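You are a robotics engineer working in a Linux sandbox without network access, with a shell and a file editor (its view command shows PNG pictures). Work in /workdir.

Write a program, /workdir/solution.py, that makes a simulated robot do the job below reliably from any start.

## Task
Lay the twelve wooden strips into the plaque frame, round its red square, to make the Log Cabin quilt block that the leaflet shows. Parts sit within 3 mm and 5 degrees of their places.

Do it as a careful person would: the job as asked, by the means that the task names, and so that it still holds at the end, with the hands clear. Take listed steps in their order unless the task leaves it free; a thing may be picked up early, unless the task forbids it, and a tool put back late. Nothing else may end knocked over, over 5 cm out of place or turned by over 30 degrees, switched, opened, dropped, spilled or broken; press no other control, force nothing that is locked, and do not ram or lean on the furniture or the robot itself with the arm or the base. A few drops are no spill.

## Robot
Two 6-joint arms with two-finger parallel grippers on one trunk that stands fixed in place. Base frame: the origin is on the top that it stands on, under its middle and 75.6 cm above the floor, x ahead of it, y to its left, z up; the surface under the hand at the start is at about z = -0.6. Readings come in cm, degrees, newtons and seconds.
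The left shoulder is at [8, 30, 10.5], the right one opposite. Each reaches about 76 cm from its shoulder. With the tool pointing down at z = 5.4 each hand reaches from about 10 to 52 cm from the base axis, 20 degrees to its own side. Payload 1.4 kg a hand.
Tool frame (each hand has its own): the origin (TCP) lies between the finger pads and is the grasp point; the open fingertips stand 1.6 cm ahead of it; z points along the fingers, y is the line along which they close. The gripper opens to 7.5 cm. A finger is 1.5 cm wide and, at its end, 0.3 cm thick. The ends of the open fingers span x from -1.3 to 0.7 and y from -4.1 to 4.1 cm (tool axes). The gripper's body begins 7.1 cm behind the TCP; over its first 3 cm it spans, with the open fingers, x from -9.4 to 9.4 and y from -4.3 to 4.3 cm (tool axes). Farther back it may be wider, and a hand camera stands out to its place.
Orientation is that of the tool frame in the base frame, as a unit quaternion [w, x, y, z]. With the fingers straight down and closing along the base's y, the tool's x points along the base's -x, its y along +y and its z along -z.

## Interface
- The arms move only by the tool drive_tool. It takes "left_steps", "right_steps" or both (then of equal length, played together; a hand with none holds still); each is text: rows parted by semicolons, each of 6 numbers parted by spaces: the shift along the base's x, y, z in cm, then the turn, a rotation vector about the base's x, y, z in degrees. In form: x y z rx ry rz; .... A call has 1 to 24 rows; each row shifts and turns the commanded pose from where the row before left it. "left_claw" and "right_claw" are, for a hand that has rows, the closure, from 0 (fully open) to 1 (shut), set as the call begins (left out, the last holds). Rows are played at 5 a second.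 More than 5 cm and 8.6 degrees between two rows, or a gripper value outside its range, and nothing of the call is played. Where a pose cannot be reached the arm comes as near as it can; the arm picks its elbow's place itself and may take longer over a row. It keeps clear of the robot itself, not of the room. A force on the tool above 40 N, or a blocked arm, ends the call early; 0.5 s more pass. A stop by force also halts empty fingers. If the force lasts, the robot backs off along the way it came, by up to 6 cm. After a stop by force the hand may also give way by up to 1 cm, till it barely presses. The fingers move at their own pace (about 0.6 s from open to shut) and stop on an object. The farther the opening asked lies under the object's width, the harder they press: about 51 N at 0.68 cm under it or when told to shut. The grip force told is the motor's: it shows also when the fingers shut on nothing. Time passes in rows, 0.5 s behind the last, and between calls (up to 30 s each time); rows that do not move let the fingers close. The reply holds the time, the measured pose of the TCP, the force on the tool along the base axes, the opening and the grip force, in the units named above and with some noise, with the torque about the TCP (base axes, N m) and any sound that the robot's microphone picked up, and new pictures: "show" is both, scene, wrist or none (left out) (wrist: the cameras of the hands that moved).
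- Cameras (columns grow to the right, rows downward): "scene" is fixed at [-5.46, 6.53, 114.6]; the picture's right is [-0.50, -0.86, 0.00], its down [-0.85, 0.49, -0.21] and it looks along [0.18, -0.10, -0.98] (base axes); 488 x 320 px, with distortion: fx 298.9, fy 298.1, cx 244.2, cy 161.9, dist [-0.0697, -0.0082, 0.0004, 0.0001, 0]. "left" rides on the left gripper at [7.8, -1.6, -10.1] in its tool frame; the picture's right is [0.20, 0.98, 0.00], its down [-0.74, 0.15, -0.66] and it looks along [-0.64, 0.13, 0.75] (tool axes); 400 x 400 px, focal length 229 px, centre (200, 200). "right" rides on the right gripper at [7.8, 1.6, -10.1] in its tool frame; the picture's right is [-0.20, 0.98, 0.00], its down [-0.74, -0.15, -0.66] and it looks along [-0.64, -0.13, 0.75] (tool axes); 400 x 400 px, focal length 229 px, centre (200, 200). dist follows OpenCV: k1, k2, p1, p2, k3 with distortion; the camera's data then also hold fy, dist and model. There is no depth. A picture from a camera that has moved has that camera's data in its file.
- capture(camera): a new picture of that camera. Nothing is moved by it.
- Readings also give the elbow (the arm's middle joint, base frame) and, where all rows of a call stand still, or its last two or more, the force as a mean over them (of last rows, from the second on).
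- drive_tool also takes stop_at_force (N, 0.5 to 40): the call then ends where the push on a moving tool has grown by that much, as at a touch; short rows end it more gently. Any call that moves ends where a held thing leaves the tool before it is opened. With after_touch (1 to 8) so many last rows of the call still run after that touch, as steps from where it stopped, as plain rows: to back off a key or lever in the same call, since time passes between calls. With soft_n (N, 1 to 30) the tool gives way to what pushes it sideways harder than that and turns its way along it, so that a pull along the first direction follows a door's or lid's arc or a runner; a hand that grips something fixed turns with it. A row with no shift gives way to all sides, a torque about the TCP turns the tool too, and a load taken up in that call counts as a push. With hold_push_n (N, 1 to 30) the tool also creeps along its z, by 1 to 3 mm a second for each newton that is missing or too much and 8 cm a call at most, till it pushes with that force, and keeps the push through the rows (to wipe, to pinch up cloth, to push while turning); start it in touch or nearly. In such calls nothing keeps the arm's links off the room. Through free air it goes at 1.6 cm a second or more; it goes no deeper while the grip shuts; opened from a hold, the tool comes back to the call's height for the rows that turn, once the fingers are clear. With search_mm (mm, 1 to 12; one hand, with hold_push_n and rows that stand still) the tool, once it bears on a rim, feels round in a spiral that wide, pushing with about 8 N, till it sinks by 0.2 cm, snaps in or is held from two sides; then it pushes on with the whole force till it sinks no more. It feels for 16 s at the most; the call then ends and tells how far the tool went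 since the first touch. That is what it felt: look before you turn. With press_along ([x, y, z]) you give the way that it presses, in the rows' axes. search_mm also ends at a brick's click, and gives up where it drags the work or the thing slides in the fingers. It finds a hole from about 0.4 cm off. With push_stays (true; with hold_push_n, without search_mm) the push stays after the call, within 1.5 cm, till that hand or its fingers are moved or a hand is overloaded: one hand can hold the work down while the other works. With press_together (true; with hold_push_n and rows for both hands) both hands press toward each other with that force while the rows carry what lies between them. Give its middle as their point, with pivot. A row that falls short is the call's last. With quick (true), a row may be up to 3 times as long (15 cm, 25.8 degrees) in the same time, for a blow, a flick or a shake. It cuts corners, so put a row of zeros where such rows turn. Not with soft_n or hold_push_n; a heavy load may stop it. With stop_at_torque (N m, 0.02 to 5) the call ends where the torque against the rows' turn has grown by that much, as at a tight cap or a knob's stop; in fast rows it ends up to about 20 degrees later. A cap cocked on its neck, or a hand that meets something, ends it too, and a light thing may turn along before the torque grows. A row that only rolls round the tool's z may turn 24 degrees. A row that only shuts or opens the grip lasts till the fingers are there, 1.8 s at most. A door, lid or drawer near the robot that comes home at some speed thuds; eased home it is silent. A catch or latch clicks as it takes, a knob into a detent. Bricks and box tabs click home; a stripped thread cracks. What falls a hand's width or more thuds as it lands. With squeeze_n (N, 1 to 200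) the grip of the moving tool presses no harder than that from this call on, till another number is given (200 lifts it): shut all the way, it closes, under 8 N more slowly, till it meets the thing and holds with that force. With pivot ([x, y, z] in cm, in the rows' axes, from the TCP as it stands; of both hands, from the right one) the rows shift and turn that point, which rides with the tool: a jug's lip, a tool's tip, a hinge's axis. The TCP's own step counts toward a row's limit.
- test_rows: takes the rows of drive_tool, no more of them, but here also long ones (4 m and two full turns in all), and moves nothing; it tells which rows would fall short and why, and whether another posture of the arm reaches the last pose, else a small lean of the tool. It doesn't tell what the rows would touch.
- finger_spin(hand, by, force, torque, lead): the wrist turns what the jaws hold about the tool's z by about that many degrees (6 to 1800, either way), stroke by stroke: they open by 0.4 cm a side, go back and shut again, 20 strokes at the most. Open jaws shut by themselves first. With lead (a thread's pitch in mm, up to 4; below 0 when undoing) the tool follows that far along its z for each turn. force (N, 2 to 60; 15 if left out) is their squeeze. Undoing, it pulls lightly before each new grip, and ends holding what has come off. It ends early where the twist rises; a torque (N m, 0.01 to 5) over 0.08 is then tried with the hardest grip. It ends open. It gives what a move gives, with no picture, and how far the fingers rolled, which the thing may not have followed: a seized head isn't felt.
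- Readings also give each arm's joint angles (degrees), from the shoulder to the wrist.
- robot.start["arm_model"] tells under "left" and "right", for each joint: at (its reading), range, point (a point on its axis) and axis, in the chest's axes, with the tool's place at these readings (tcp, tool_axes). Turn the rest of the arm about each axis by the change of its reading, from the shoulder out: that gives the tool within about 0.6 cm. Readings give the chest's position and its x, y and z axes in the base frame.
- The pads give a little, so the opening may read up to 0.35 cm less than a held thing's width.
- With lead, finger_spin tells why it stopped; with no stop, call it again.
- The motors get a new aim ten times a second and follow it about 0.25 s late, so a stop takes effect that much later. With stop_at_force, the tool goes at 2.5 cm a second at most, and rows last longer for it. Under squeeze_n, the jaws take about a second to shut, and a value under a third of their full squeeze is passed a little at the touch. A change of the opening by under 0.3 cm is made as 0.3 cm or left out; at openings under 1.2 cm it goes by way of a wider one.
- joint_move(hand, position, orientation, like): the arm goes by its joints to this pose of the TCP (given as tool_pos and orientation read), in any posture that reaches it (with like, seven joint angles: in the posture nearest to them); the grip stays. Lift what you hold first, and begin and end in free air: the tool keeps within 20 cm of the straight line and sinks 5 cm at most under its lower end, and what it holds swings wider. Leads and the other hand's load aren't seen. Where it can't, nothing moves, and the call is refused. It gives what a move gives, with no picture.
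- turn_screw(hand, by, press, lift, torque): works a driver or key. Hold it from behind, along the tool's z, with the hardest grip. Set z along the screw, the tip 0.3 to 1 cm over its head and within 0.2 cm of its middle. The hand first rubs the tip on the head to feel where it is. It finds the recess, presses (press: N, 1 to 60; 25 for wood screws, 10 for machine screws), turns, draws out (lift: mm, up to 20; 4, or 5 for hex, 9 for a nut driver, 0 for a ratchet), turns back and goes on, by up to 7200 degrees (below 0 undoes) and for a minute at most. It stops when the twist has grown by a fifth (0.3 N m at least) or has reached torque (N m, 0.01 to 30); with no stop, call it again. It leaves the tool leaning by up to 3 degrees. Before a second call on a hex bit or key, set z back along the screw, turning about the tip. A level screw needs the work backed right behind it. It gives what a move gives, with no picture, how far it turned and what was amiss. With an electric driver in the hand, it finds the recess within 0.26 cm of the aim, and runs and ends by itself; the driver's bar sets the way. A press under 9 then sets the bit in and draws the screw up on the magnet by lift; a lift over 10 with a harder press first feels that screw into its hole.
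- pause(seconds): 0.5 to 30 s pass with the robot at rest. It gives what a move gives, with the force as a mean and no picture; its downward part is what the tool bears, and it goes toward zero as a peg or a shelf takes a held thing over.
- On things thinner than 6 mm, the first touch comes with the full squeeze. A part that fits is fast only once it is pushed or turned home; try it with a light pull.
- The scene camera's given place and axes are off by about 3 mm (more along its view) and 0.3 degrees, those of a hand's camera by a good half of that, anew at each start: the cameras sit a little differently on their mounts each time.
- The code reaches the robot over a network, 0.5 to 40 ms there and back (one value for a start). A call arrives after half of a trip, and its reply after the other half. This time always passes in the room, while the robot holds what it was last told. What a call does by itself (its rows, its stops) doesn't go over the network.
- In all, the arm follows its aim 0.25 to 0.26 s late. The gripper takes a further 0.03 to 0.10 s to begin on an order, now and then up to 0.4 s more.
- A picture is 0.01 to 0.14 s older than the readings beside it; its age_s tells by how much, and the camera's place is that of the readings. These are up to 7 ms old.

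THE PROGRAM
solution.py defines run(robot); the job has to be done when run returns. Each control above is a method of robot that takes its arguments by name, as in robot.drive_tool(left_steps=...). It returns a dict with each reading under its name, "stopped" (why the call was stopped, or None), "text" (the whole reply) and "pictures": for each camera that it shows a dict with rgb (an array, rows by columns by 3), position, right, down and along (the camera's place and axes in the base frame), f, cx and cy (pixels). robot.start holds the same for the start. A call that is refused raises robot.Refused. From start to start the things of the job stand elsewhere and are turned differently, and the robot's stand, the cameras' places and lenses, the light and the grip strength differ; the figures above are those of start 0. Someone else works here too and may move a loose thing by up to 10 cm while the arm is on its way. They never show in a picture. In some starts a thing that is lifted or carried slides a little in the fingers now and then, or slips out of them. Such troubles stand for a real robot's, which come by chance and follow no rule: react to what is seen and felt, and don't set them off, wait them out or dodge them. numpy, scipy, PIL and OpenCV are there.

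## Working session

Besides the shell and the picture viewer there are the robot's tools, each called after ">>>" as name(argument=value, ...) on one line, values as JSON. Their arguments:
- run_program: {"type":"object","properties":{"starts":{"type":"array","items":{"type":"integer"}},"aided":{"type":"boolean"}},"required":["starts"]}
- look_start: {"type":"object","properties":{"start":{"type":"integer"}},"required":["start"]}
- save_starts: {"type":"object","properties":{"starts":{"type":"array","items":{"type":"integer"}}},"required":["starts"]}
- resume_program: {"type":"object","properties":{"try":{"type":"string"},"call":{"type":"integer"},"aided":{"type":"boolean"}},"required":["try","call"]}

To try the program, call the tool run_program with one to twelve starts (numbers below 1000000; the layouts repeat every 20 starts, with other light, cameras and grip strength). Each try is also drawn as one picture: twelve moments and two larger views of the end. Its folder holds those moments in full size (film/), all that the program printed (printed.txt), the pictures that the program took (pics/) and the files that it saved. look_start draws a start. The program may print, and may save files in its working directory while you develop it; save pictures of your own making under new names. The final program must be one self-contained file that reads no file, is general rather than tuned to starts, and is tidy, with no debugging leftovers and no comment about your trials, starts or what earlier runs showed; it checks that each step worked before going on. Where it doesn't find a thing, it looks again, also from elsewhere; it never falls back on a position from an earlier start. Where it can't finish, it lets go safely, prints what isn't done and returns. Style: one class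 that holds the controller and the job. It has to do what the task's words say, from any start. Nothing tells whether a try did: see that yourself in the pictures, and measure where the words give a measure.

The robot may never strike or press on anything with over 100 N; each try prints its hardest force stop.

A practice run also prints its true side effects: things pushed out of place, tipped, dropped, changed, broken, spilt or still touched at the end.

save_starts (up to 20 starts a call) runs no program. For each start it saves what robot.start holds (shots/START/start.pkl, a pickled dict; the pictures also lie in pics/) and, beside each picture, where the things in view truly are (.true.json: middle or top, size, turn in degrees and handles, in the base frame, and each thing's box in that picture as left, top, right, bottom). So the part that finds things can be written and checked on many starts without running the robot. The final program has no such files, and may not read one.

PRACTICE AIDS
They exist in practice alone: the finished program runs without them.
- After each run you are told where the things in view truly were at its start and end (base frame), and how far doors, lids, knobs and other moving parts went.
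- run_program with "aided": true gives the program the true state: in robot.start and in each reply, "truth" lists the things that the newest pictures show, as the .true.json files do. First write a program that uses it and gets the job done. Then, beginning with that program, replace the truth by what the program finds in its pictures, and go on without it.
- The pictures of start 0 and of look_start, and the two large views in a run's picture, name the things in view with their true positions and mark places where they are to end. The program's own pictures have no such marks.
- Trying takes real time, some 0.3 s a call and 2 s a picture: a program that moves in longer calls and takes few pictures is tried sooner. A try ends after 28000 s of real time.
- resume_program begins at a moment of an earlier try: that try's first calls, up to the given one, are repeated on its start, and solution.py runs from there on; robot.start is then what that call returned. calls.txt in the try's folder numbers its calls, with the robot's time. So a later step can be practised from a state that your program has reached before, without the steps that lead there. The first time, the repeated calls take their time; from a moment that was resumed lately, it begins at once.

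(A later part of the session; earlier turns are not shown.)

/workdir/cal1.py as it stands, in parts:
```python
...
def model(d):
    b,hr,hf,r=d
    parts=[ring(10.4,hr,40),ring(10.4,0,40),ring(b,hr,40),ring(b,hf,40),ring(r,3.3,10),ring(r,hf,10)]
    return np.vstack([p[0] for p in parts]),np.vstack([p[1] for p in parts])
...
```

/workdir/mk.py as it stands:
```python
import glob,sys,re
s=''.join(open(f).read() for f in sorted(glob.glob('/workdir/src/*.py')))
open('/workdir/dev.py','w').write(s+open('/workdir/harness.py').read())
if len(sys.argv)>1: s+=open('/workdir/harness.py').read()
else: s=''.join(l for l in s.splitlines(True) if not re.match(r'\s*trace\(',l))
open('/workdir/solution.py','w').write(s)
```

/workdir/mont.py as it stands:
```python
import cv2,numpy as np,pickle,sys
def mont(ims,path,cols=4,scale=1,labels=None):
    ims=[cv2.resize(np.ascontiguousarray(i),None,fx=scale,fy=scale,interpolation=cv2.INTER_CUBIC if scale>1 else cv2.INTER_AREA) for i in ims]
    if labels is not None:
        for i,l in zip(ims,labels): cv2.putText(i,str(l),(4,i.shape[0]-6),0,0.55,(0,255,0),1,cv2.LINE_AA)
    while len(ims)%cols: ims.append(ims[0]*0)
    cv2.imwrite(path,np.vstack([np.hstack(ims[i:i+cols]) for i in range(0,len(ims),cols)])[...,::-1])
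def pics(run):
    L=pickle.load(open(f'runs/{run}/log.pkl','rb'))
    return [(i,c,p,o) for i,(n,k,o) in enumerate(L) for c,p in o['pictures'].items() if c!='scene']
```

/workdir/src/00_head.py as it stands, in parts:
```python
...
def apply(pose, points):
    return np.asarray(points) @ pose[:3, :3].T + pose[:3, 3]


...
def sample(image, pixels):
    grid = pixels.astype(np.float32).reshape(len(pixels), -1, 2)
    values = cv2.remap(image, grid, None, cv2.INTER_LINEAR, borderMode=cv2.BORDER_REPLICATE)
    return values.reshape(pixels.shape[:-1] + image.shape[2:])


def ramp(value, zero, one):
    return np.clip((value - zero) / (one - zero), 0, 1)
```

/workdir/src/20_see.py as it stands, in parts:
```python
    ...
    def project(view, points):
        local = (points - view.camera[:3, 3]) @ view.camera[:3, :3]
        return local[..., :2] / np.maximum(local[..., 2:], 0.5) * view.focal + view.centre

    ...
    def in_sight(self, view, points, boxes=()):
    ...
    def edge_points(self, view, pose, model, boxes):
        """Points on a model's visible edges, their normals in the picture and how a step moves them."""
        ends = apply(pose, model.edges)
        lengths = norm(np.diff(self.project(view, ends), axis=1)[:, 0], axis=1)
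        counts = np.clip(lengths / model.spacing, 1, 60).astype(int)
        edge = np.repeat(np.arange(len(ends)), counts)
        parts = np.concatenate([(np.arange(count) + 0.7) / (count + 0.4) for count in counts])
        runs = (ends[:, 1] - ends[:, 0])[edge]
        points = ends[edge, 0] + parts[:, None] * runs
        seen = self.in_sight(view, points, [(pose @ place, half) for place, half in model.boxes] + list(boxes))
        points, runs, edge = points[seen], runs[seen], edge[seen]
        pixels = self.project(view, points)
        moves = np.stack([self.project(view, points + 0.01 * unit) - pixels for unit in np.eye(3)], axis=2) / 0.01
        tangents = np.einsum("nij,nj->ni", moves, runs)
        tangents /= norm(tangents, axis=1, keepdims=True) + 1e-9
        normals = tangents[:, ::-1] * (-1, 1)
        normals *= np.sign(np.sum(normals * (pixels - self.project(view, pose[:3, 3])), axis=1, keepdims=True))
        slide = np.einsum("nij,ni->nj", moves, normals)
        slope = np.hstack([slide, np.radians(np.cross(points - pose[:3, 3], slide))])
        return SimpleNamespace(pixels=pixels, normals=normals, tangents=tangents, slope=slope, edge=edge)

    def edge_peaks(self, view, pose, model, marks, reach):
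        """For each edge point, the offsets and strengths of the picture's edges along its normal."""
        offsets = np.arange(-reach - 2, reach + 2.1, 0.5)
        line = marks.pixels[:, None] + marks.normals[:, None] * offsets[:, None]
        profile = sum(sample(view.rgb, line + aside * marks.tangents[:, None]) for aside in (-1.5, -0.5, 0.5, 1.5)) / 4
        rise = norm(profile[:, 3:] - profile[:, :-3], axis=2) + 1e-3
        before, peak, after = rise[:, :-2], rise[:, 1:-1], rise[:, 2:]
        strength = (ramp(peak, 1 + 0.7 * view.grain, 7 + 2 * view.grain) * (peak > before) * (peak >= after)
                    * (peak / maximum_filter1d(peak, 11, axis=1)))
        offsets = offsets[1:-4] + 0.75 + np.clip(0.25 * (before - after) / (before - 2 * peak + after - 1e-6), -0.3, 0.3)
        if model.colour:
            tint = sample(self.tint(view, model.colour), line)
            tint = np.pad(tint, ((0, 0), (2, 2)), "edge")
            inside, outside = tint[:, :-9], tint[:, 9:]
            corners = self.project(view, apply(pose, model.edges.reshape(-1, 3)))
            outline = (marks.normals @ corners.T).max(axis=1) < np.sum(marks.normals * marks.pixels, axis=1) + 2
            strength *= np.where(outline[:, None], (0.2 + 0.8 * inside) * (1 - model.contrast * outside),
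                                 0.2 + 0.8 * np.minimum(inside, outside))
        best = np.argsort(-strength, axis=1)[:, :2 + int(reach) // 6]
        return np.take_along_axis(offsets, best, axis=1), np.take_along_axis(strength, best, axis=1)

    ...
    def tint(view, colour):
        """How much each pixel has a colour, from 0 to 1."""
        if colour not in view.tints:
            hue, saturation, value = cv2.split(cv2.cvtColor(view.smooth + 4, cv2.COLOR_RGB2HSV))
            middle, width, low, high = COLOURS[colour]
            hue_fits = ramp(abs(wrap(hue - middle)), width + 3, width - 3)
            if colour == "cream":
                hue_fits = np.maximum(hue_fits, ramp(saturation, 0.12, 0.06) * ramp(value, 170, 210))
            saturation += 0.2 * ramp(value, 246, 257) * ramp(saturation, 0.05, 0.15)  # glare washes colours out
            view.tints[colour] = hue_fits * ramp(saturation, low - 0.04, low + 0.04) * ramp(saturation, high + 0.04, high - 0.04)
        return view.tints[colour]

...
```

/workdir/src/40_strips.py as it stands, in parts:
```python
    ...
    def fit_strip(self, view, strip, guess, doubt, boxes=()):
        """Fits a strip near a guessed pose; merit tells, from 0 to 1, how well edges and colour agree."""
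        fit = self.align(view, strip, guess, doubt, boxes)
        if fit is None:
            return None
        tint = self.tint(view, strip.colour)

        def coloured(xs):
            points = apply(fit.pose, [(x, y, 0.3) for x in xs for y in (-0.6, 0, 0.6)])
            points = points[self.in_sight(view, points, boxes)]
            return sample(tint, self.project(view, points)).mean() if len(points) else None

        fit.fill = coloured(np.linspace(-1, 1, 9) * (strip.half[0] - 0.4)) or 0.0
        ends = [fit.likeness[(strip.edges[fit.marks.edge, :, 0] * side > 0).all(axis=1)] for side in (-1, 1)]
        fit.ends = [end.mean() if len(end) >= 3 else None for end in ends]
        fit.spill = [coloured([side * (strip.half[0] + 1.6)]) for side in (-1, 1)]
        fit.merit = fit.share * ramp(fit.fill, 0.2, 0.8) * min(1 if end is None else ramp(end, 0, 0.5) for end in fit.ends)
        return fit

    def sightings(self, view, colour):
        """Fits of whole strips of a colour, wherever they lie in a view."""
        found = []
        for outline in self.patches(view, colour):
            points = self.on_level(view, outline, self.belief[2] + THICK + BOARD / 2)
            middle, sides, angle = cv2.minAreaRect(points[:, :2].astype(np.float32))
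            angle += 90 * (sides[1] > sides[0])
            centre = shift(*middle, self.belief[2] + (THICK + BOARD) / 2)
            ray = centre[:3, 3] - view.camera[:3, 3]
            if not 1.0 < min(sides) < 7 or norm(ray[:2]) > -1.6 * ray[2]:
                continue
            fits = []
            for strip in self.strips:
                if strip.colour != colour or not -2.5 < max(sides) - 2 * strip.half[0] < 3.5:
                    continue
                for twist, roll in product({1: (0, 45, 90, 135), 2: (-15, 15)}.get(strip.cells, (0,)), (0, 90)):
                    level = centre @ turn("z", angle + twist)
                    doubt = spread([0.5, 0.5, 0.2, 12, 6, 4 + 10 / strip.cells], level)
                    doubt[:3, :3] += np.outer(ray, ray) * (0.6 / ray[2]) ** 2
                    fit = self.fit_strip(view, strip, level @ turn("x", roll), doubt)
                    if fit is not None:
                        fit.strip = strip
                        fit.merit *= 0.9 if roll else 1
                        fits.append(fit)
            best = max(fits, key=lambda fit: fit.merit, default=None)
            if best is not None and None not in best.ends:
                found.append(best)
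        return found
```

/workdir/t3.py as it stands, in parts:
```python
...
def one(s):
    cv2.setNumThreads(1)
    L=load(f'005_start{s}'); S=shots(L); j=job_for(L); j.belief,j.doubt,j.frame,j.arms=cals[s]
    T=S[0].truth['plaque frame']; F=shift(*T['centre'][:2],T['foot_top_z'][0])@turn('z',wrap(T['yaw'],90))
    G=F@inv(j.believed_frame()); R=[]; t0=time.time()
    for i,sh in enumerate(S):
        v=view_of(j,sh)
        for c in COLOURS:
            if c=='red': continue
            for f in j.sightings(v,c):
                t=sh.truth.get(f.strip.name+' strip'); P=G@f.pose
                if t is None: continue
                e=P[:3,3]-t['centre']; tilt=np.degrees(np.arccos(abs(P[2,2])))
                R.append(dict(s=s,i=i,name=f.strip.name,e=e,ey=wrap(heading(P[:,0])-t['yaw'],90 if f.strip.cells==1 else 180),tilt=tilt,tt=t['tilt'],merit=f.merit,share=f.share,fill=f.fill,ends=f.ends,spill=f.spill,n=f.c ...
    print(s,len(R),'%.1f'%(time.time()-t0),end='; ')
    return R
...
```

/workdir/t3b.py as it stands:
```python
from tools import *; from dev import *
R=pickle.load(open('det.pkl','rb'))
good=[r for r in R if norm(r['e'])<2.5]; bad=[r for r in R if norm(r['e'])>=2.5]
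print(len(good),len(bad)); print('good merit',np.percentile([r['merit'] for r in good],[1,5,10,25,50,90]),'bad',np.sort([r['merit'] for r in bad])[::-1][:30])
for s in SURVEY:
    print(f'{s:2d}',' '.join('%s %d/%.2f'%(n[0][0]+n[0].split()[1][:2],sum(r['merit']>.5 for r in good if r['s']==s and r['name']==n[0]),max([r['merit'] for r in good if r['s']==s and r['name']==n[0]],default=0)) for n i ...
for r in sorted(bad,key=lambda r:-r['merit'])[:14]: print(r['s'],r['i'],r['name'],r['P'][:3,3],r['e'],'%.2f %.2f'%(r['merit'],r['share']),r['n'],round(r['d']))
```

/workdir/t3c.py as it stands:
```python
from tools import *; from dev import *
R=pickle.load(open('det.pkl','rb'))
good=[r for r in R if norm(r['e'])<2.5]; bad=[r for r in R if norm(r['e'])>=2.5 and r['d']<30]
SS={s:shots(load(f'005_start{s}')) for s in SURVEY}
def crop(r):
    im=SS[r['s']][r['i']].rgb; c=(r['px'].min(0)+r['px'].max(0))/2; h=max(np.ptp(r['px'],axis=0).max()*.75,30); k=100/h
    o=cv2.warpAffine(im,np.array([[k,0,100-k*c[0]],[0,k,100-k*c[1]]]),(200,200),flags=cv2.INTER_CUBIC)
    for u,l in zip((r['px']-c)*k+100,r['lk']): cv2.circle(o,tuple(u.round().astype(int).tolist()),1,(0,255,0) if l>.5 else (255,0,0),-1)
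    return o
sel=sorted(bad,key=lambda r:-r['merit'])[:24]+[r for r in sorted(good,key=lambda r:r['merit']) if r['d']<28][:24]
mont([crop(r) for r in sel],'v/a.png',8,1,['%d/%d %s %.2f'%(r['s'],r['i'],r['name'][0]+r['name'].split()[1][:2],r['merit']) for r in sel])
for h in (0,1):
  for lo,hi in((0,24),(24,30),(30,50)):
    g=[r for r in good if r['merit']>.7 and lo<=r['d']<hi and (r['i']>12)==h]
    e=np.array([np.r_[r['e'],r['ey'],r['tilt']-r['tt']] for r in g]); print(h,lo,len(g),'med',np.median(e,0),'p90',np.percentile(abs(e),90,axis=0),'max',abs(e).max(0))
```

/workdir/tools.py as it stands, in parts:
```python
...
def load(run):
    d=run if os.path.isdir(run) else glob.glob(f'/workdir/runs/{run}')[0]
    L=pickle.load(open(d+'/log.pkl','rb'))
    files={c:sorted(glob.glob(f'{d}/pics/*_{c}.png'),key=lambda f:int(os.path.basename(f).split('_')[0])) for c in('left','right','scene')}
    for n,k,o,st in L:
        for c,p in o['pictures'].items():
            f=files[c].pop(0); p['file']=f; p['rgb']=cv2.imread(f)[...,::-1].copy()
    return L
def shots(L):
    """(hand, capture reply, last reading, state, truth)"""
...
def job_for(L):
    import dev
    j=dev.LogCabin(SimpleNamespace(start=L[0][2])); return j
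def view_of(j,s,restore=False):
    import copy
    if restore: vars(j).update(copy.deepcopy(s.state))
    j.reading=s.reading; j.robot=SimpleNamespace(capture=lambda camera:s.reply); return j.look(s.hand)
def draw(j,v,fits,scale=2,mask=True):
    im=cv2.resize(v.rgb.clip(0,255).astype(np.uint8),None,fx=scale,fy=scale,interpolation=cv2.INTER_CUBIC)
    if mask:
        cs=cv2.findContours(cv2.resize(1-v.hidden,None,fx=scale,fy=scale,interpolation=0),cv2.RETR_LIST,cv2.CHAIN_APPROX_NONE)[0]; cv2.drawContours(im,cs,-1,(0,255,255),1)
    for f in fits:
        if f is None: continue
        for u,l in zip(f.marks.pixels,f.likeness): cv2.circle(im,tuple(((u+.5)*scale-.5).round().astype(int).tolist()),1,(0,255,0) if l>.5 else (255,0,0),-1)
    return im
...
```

View /workdir/v/a.png

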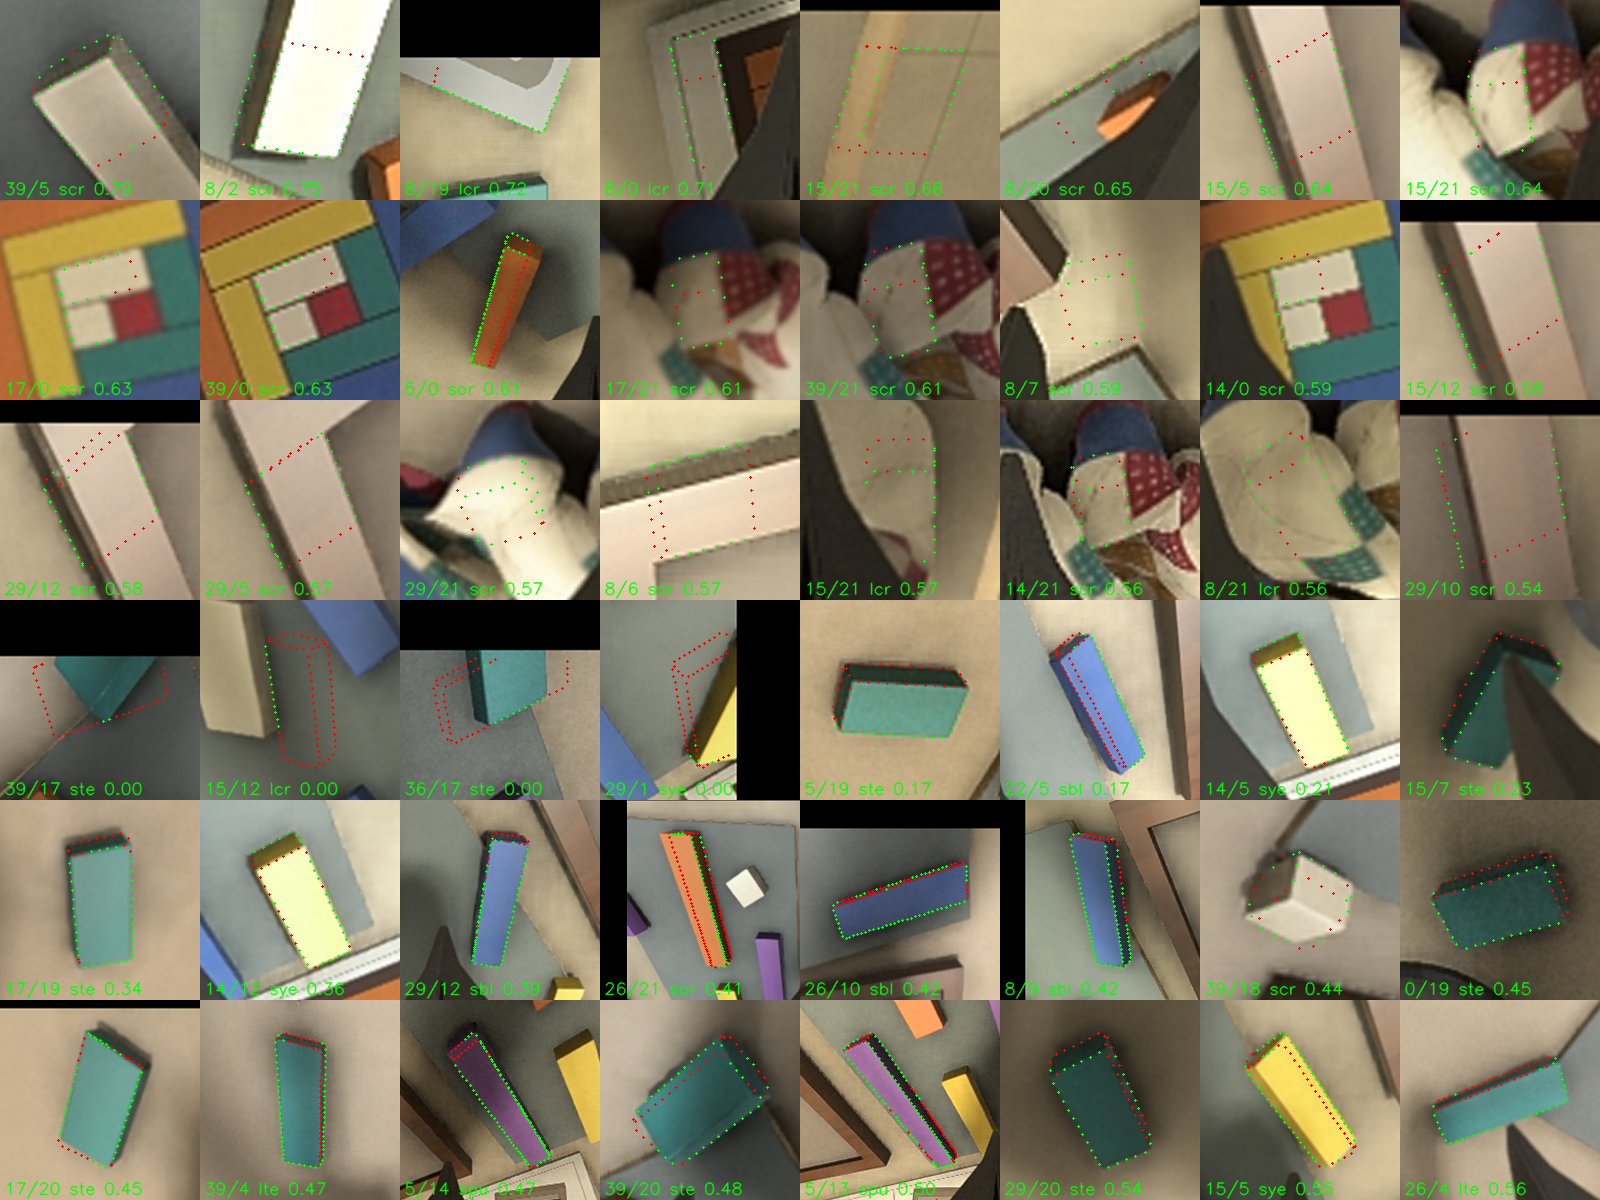

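```bash
cd /workdir && python3 - <<'E'
p='src/20_see.py'; s=open(p).read()
a=s.index('            if colour == "cream":'); b=s.index('            view.tints[colour] = hue_fits')
s=s[:a]+'''            if colour == "cream":
                hue_fits = np.maximum(hue_fits, ramp(saturation, 0.12, 0.06) * ramp(value, 170, 210))
            elif colour in ("yellow", "orange"):  # glare washes these out
                saturation *= 1 + ramp(value, 246, 257) * ramp(saturation, low / 3, low / 2) * 1.2
'''+s[b:]
a=s.index('        if model.colour:'); b=s.index('        best = np.argsort(-strength')
s=s[:a]+'''        if model.colour:
            tint = np.pad(sample(self.tint(view, model.colour), line), ((0, 0), (2, 2)), "edge")
            shaded = np.pad(ramp(profile.max(axis=2), 90, 60), ((0, 0), (2, 2)), "edge")
            own = np.maximum(tint, 0.85 * shaded)
            inside = np.maximum(own[:, :-9], own[:, 2:-7])
            outside = np.where(marks.outline[:, None], 1 - model.contrast * tint[:, 9:],
                               0.2 + 0.8 * np.maximum(own[:, 9:], own[:, 7:-2]))
            strength *= (0.2 + 0.8 * inside) * outside
'''+s[b:]
s=s.replace('''        return SimpleNamespace(pixels=pixels, normals=normals, tangents=tangents, slope=slope, edge=edge)''',
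'''        corners = self.project(view, ends.reshape(-1, 3))
        outline = (normals @ corners.T).max(axis=1) < np.sum(normals * pixels, axis=1) + 2
        return SimpleNamespace(pixels=pixels, normals=normals, tangents=tangents, slope=slope, edge=edge, outline=outline)''')
open(p,'w').write(s)
p='src/40_strips.py'; s=open(p).read()
a=s.index('        tint = self.tint(view, strip.colour)\n'); b=s.index('    def sightings')
s=s[:a]+'''        body = apply(fit.pose, list(product(np.linspace(-1, 1, 9) * (strip.half[0] - 0.4), (-0.6, 0, 0.6), [0.3])))
        body = body[self.in_sight(view, body, boxes)]
        fit.fill = sample(self.tint(view, strip.colour), self.project(view, body)).mean() if len(body) else 0.0
        sides = [fit.likeness[fit.marks.outline & (fit.marks.edge == edge)] for edge in range(12)]
        weakest = min((side.mean() for side in sides if len(side) >= 3), default=0.0)
        fit.ends = sum((strip.edges[fit.marks.edge, :, 0] * end > 0).all(axis=1).sum() >= 3 for end in (-1, 1))
        fit.merit = fit.share * ramp(fit.fill, 0.2, 0.8) * ramp(weakest, -0.6, 0.5) * ramp(fit.count, -40, 35)
        return fit

'''+s[b:]
s=s.replace('None not in best.ends','best.ends == 2')
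open(p,'w').write(s)
E
sed -i 's/spill=f.spill,//' t3.py; python3 mk.py dbg; export OMP_NUM_THREADS=1 OPENBLAS_NUM_THREADS=1; python3 t3.py; python3 t3b.py; python3 t3c.py
```

```text
0 152 11.2; 22 118 7.9; 10 113 8.3; 14 157 10.7; 17 100 7.4; 39 109 8.2; 5 134 9.4; 26 85 6.2; 8 135 9.7; 29 120 9.2; 15 189 13.4; 36 110 7.5; 453 1069
good merit [0.08 0.51 0.63 0.79 0.88 0.96] bad [0.8  0.73 0.71 0.7  0.7  0.7  0.69 0.68 0.68 0.68 0.68 0.68 0.67 0.66 0.66 0.64 0.64 0.64 0.64 0.63 0.62 0.62 0.61 0.61 0.6  0.6  0.6  0.59 0.58 0.58]
 0 scr 6/0.94 lcr 1/0.95 ste 1/0.81 lte 1/0.87 sye 3/0.78 lye 4/0.96 sbl 0/0.00 lbl 4/0.96 sor 3/0.94 lor 2/0.98 spu 6/0.97 lpu 2/0.96
22 scr 6/0.84 lcr 3/0.94 ste 1/0.89 lte 5/0.95 sye 4/0.97 lye 6/0.95 sbl 4/0.75 lbl 4/0.97 sor 0/0.00 lor 1/0.90 spu 4/0.96 lpu 3/0.95
 5 scr 5/0.98 lcr 5/0.99 ste 3/0.90 lte 2/0.88 sye 5/0.97 lye 3/0.96 sbl 3/0.95 lbl 1/0.77 sor 2/0.97 lor 1/0.84 spu 4/0.95 lpu 1/0.95
26 scr 3/0.94 lcr 5/0.67 ste 2/0.88 lte 3/0.94 sye 5/0.93 lye 4/0.93 sbl 4/0.89 lbl 3/0.91 sor 2/0.84 lor 0/0.00 spu 2/0.97 lpu 2/0.95
 8 scr 4/0.85 lcr 4/0.96 ste 1/0.93 lte 2/0.96 sye 5/0.97 lye 4/0.85 sbl 2/0.79 lbl 2/0.94 sor 2/0.93 lor 1/0.95 spu 3/0.94 lpu 2/0.95
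29 scr 6/0.98 lcr 4/0.94 ste 2/0.78 lte 3/0.89 sye 2/0.91 lye 4/0.97 sbl 1/0.78 lbl 2/0.95 sor 3/0.95 lor 1/0.95 spu 4/0.95 lpu 4/0.95
10 scr 9/0.94 lcr 5/0.92 ste 3/0.86 lte 1/0.90 sye 5/0.99 lye 4/0.96 sbl 1/0.90 lbl 1/0.94 sor 2/0.89 lor 0/0.00 spu 6/0.96 lpu 3/0.94
14 scr 4/0.83 lcr 3/0.92 ste 2/0.88 lte 2/0.95 sye 4/0.95 lye 5/0.95 sbl 3/0.97 lbl 1/0.98 sor 3/0.93 lor 0/0.00 spu 4/0.95 lpu 2/0.86
15 scr 4/0.84 lcr 7/0.94 ste 3/0.90 lte 1/0.90 sye 1/0.60 lye 7/0.97 sbl 2/0.93 lbl 3/0.95 sor 3/0.97 lor 4/0.96 spu 4/0.95 lpu 1/0.95
36 scr 4/0.97 lcr 5/0.95 ste 1/0.92 lte 2/0.95 sye 5/0.98 lye 4/0.97 sbl 3/0.97 lbl 4/0.98 sor 2/0.93 lor 3/0.97 spu 3/0.93 lpu 1/0.84
17 scr 4/0.95 lcr 4/0.88 ste 2/0.75 lte 4/0.89 sye 4/0.91 lye 5/0.94 sbl 1/0.79 lbl 3/0.96 sor 2/0.94 lor 0/0.00 spu 2/0.74 lpu 2/0.96
39 scr 5/0.73 lcr 5/0.96 ste 2/0.91 lte 1/0.78 sye 5/0.96 lye 5/0.93 sbl 1/0.87 lbl 2/0.97 sor 3/0.94 lor 1/0.75 spu 3/0.96 lpu 3/0.95
8 8 long blue [ 27.94 -30.84  -0.12] [-14.06   7.76  -0.92] 0.80 0.80 92 28
8 0 short blue [ 60.18 -32.77   0.21] [32.88 -2.27 -0.59] 0.73 0.81 50 31
15 5 short purple [ 54.74 -34.02   0.99] [ 21.64 -28.52  -0.41] 0.71 0.79 68 36
5 5 long cream [ 54.84 -24.78   0.13] [24.24 12.72 -0.77] 0.70 0.72 38 37
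14 9 long cream [52.64 -7.35  0.65] [12.64 44.45 -0.05] 0.70 0.77 28 37
8 11 long cream [51.97 -4.76  0.63] [21.87 39.94 -0.17] 0.70 0.70 39 31
15 4 long cream [ 47.39 -44.12   1.01] [24.99  1.98 -0.39] 0.69 0.84 29 40
36 2 long cream [ 28.05 -76.26   1.08] [ -4.15 -38.76  -0.42] 0.68 0.72 31 36
5 9 short blue [ 41.44 -44.51   1.15] [  3.84 -12.21   0.25] 0.68 0.81 52 41
14 0 long cream [ 53.28 -40.66   0.45] [13.28 11.14 -0.25] 0.68 0.77 34 27
8 0 short purple [ 60.17 -31.14   0.3 ] [ 21.07 -33.44  -0.5 ] 0.68 0.76 77 31
15 6 short orange [ 32.96 -56.95   1.19] [  9.06 -57.55  -0.21] 0.68 0.68 42 39
22 11 long cream [53.49 -1.23  0.87] [25.69 40.57 -0.33] 0.67 0.67 37 33
14 10 long cream [26.22 -6.74  0.56] [-13.78  45.06  -0.14] 0.66 0.66 35 32
0 0 50 med [-0.14 -0.38  0.13 -0.05  1.71] p90 [0.52 0.72 0.56 0.99 8.31] max [ 0.76  0.84  1.66  4.4  16.05]
0 24 99 med [-0.08 -0.23  0.08  0.06  1.23] p90 [0.48 0.56 0.4  1.06 4.54] max [ 0.84  0.79  0.92  5.86 40.56]
0 30 71 med [ 0.13 -0.03  0.02  0.09  1.9 ] p90 [0.41 0.52 0.37 1.84 3.56] max [0.78 1.29 0.88 4.   7.06]
1 0 46 med [-0.04  0.15  0.03  0.07  1.44] p90 [0.35 0.45 0.49 1.01 7.3 ] max [ 1.3   0.88  0.74  1.6  11.65]
1 24 70 med [-0.1   0.08 -0.11  0.    0.8 ] p90 [0.57 0.44 0.48 1.35 4.01] max [ 1.01  0.66  0.81  5.96 85.8 ]
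1 30 52 med [ 0.06  0.17 -0.35  0.09  1.3 ] p90 [0.81 0.51 0.73 0.93 4.14] max [ 1.74  1.13  1.17  2.48 13.17]
```

View /workdir/v/a.png

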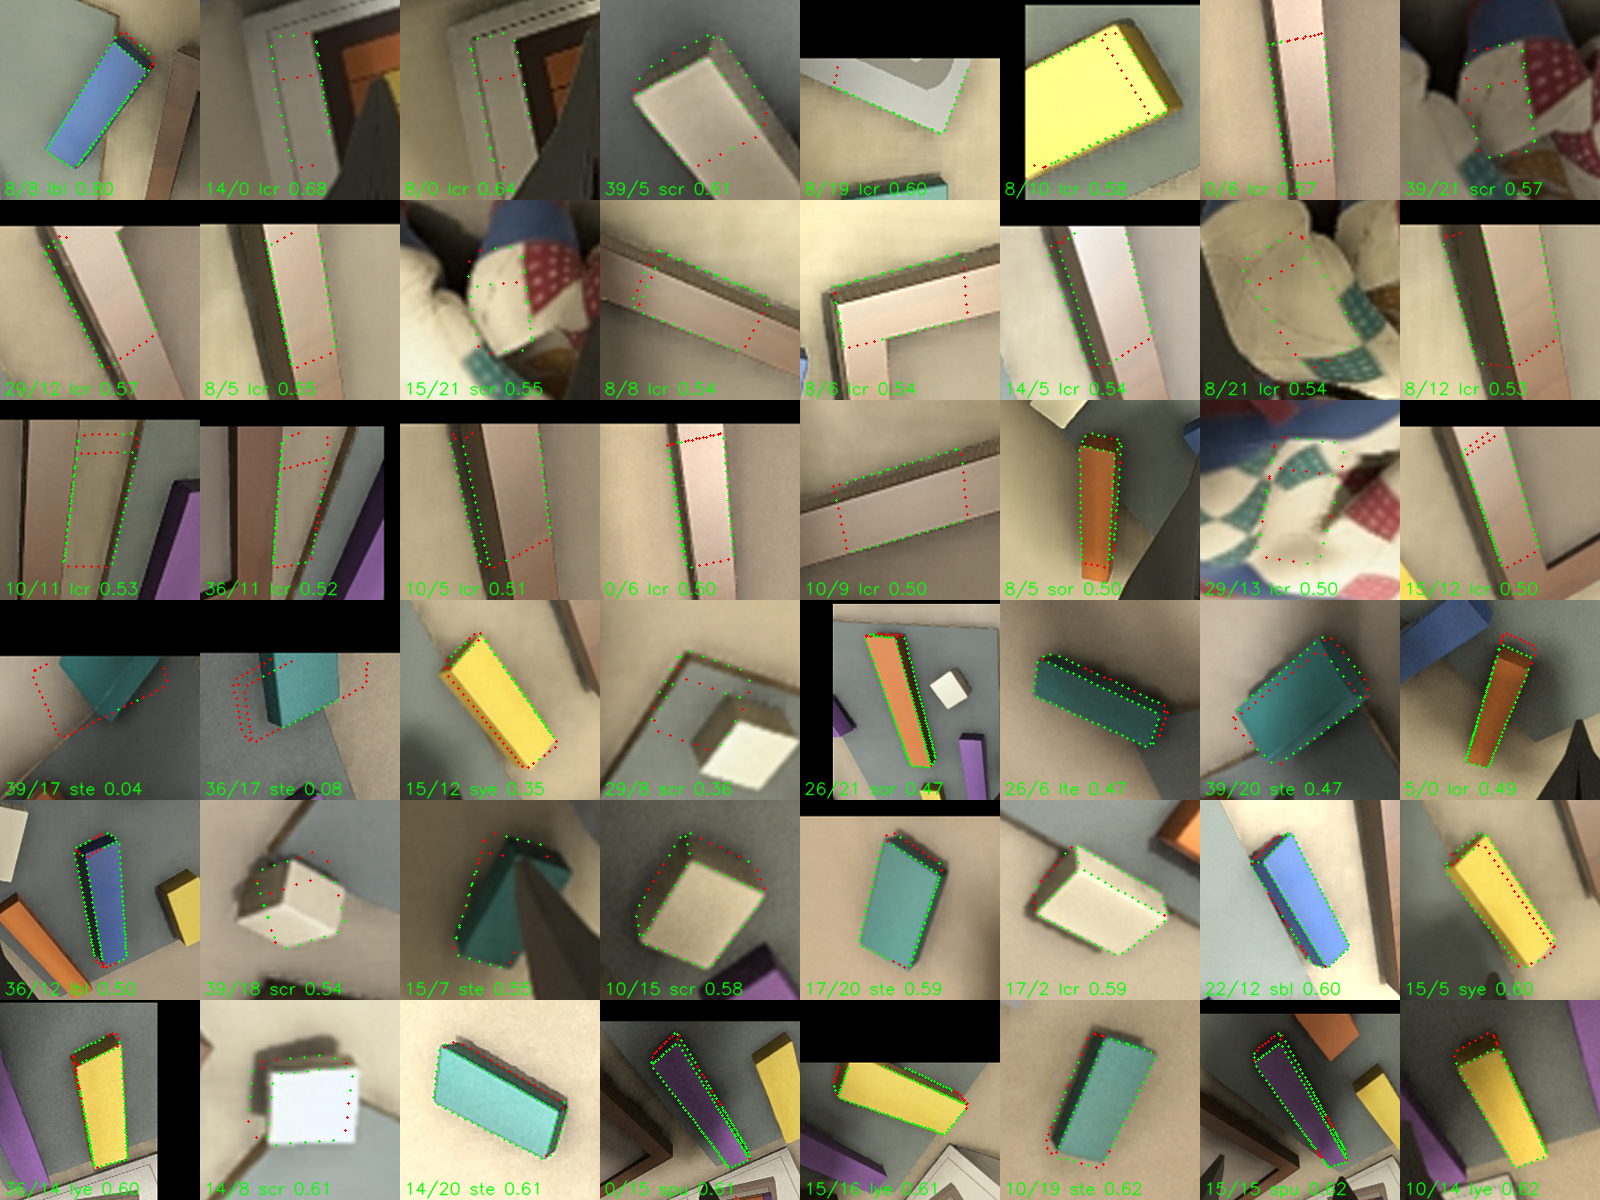

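```bash
cd /workdir && python3 - <<'E'
from tools import *; from dev import *
cals=pickle.load(open('cals.pkl','rb')); ims=[]
for s,ids in((0,(7,19)),(15,(18,19)),(8,(4,19))):
    L=load(f'005_start{s}'); S=shots(L); j=job_for(L); j.belief,j.doubt,j.frame,j.arms=cals[s]
    for i in ids:
        v=view_of(j,S[i]); im=draw(j,v,[],1.4,False); a=np.linspace(0,2*np.pi,60)
        for r,z,c in((5,0,(0,255,0)),(5,3,(255,255,0)),(3.5,7,(255,0,0)),(2,12,(0,255,255)),(2,18,(255,0,255))):
            cv2.polylines(im,[(j.project(v,np.c_[r*np.cos(a),r*np.sin(a),z+0*a])*1.4).astype(np.int32)],0,c,1)
        for y in(-30,30): cv2.polylines(im,[(j.project(v,np.array([(2,y-10,1),(10,y-10,1),(10,y+10,1),(2,y+10,1.)]))*1.4).astype(np.int32)],1,(0,255,0),1)
        ims.append(im)
mont(ims,'v/a.png',3)
E
```

```text
(no output)
```

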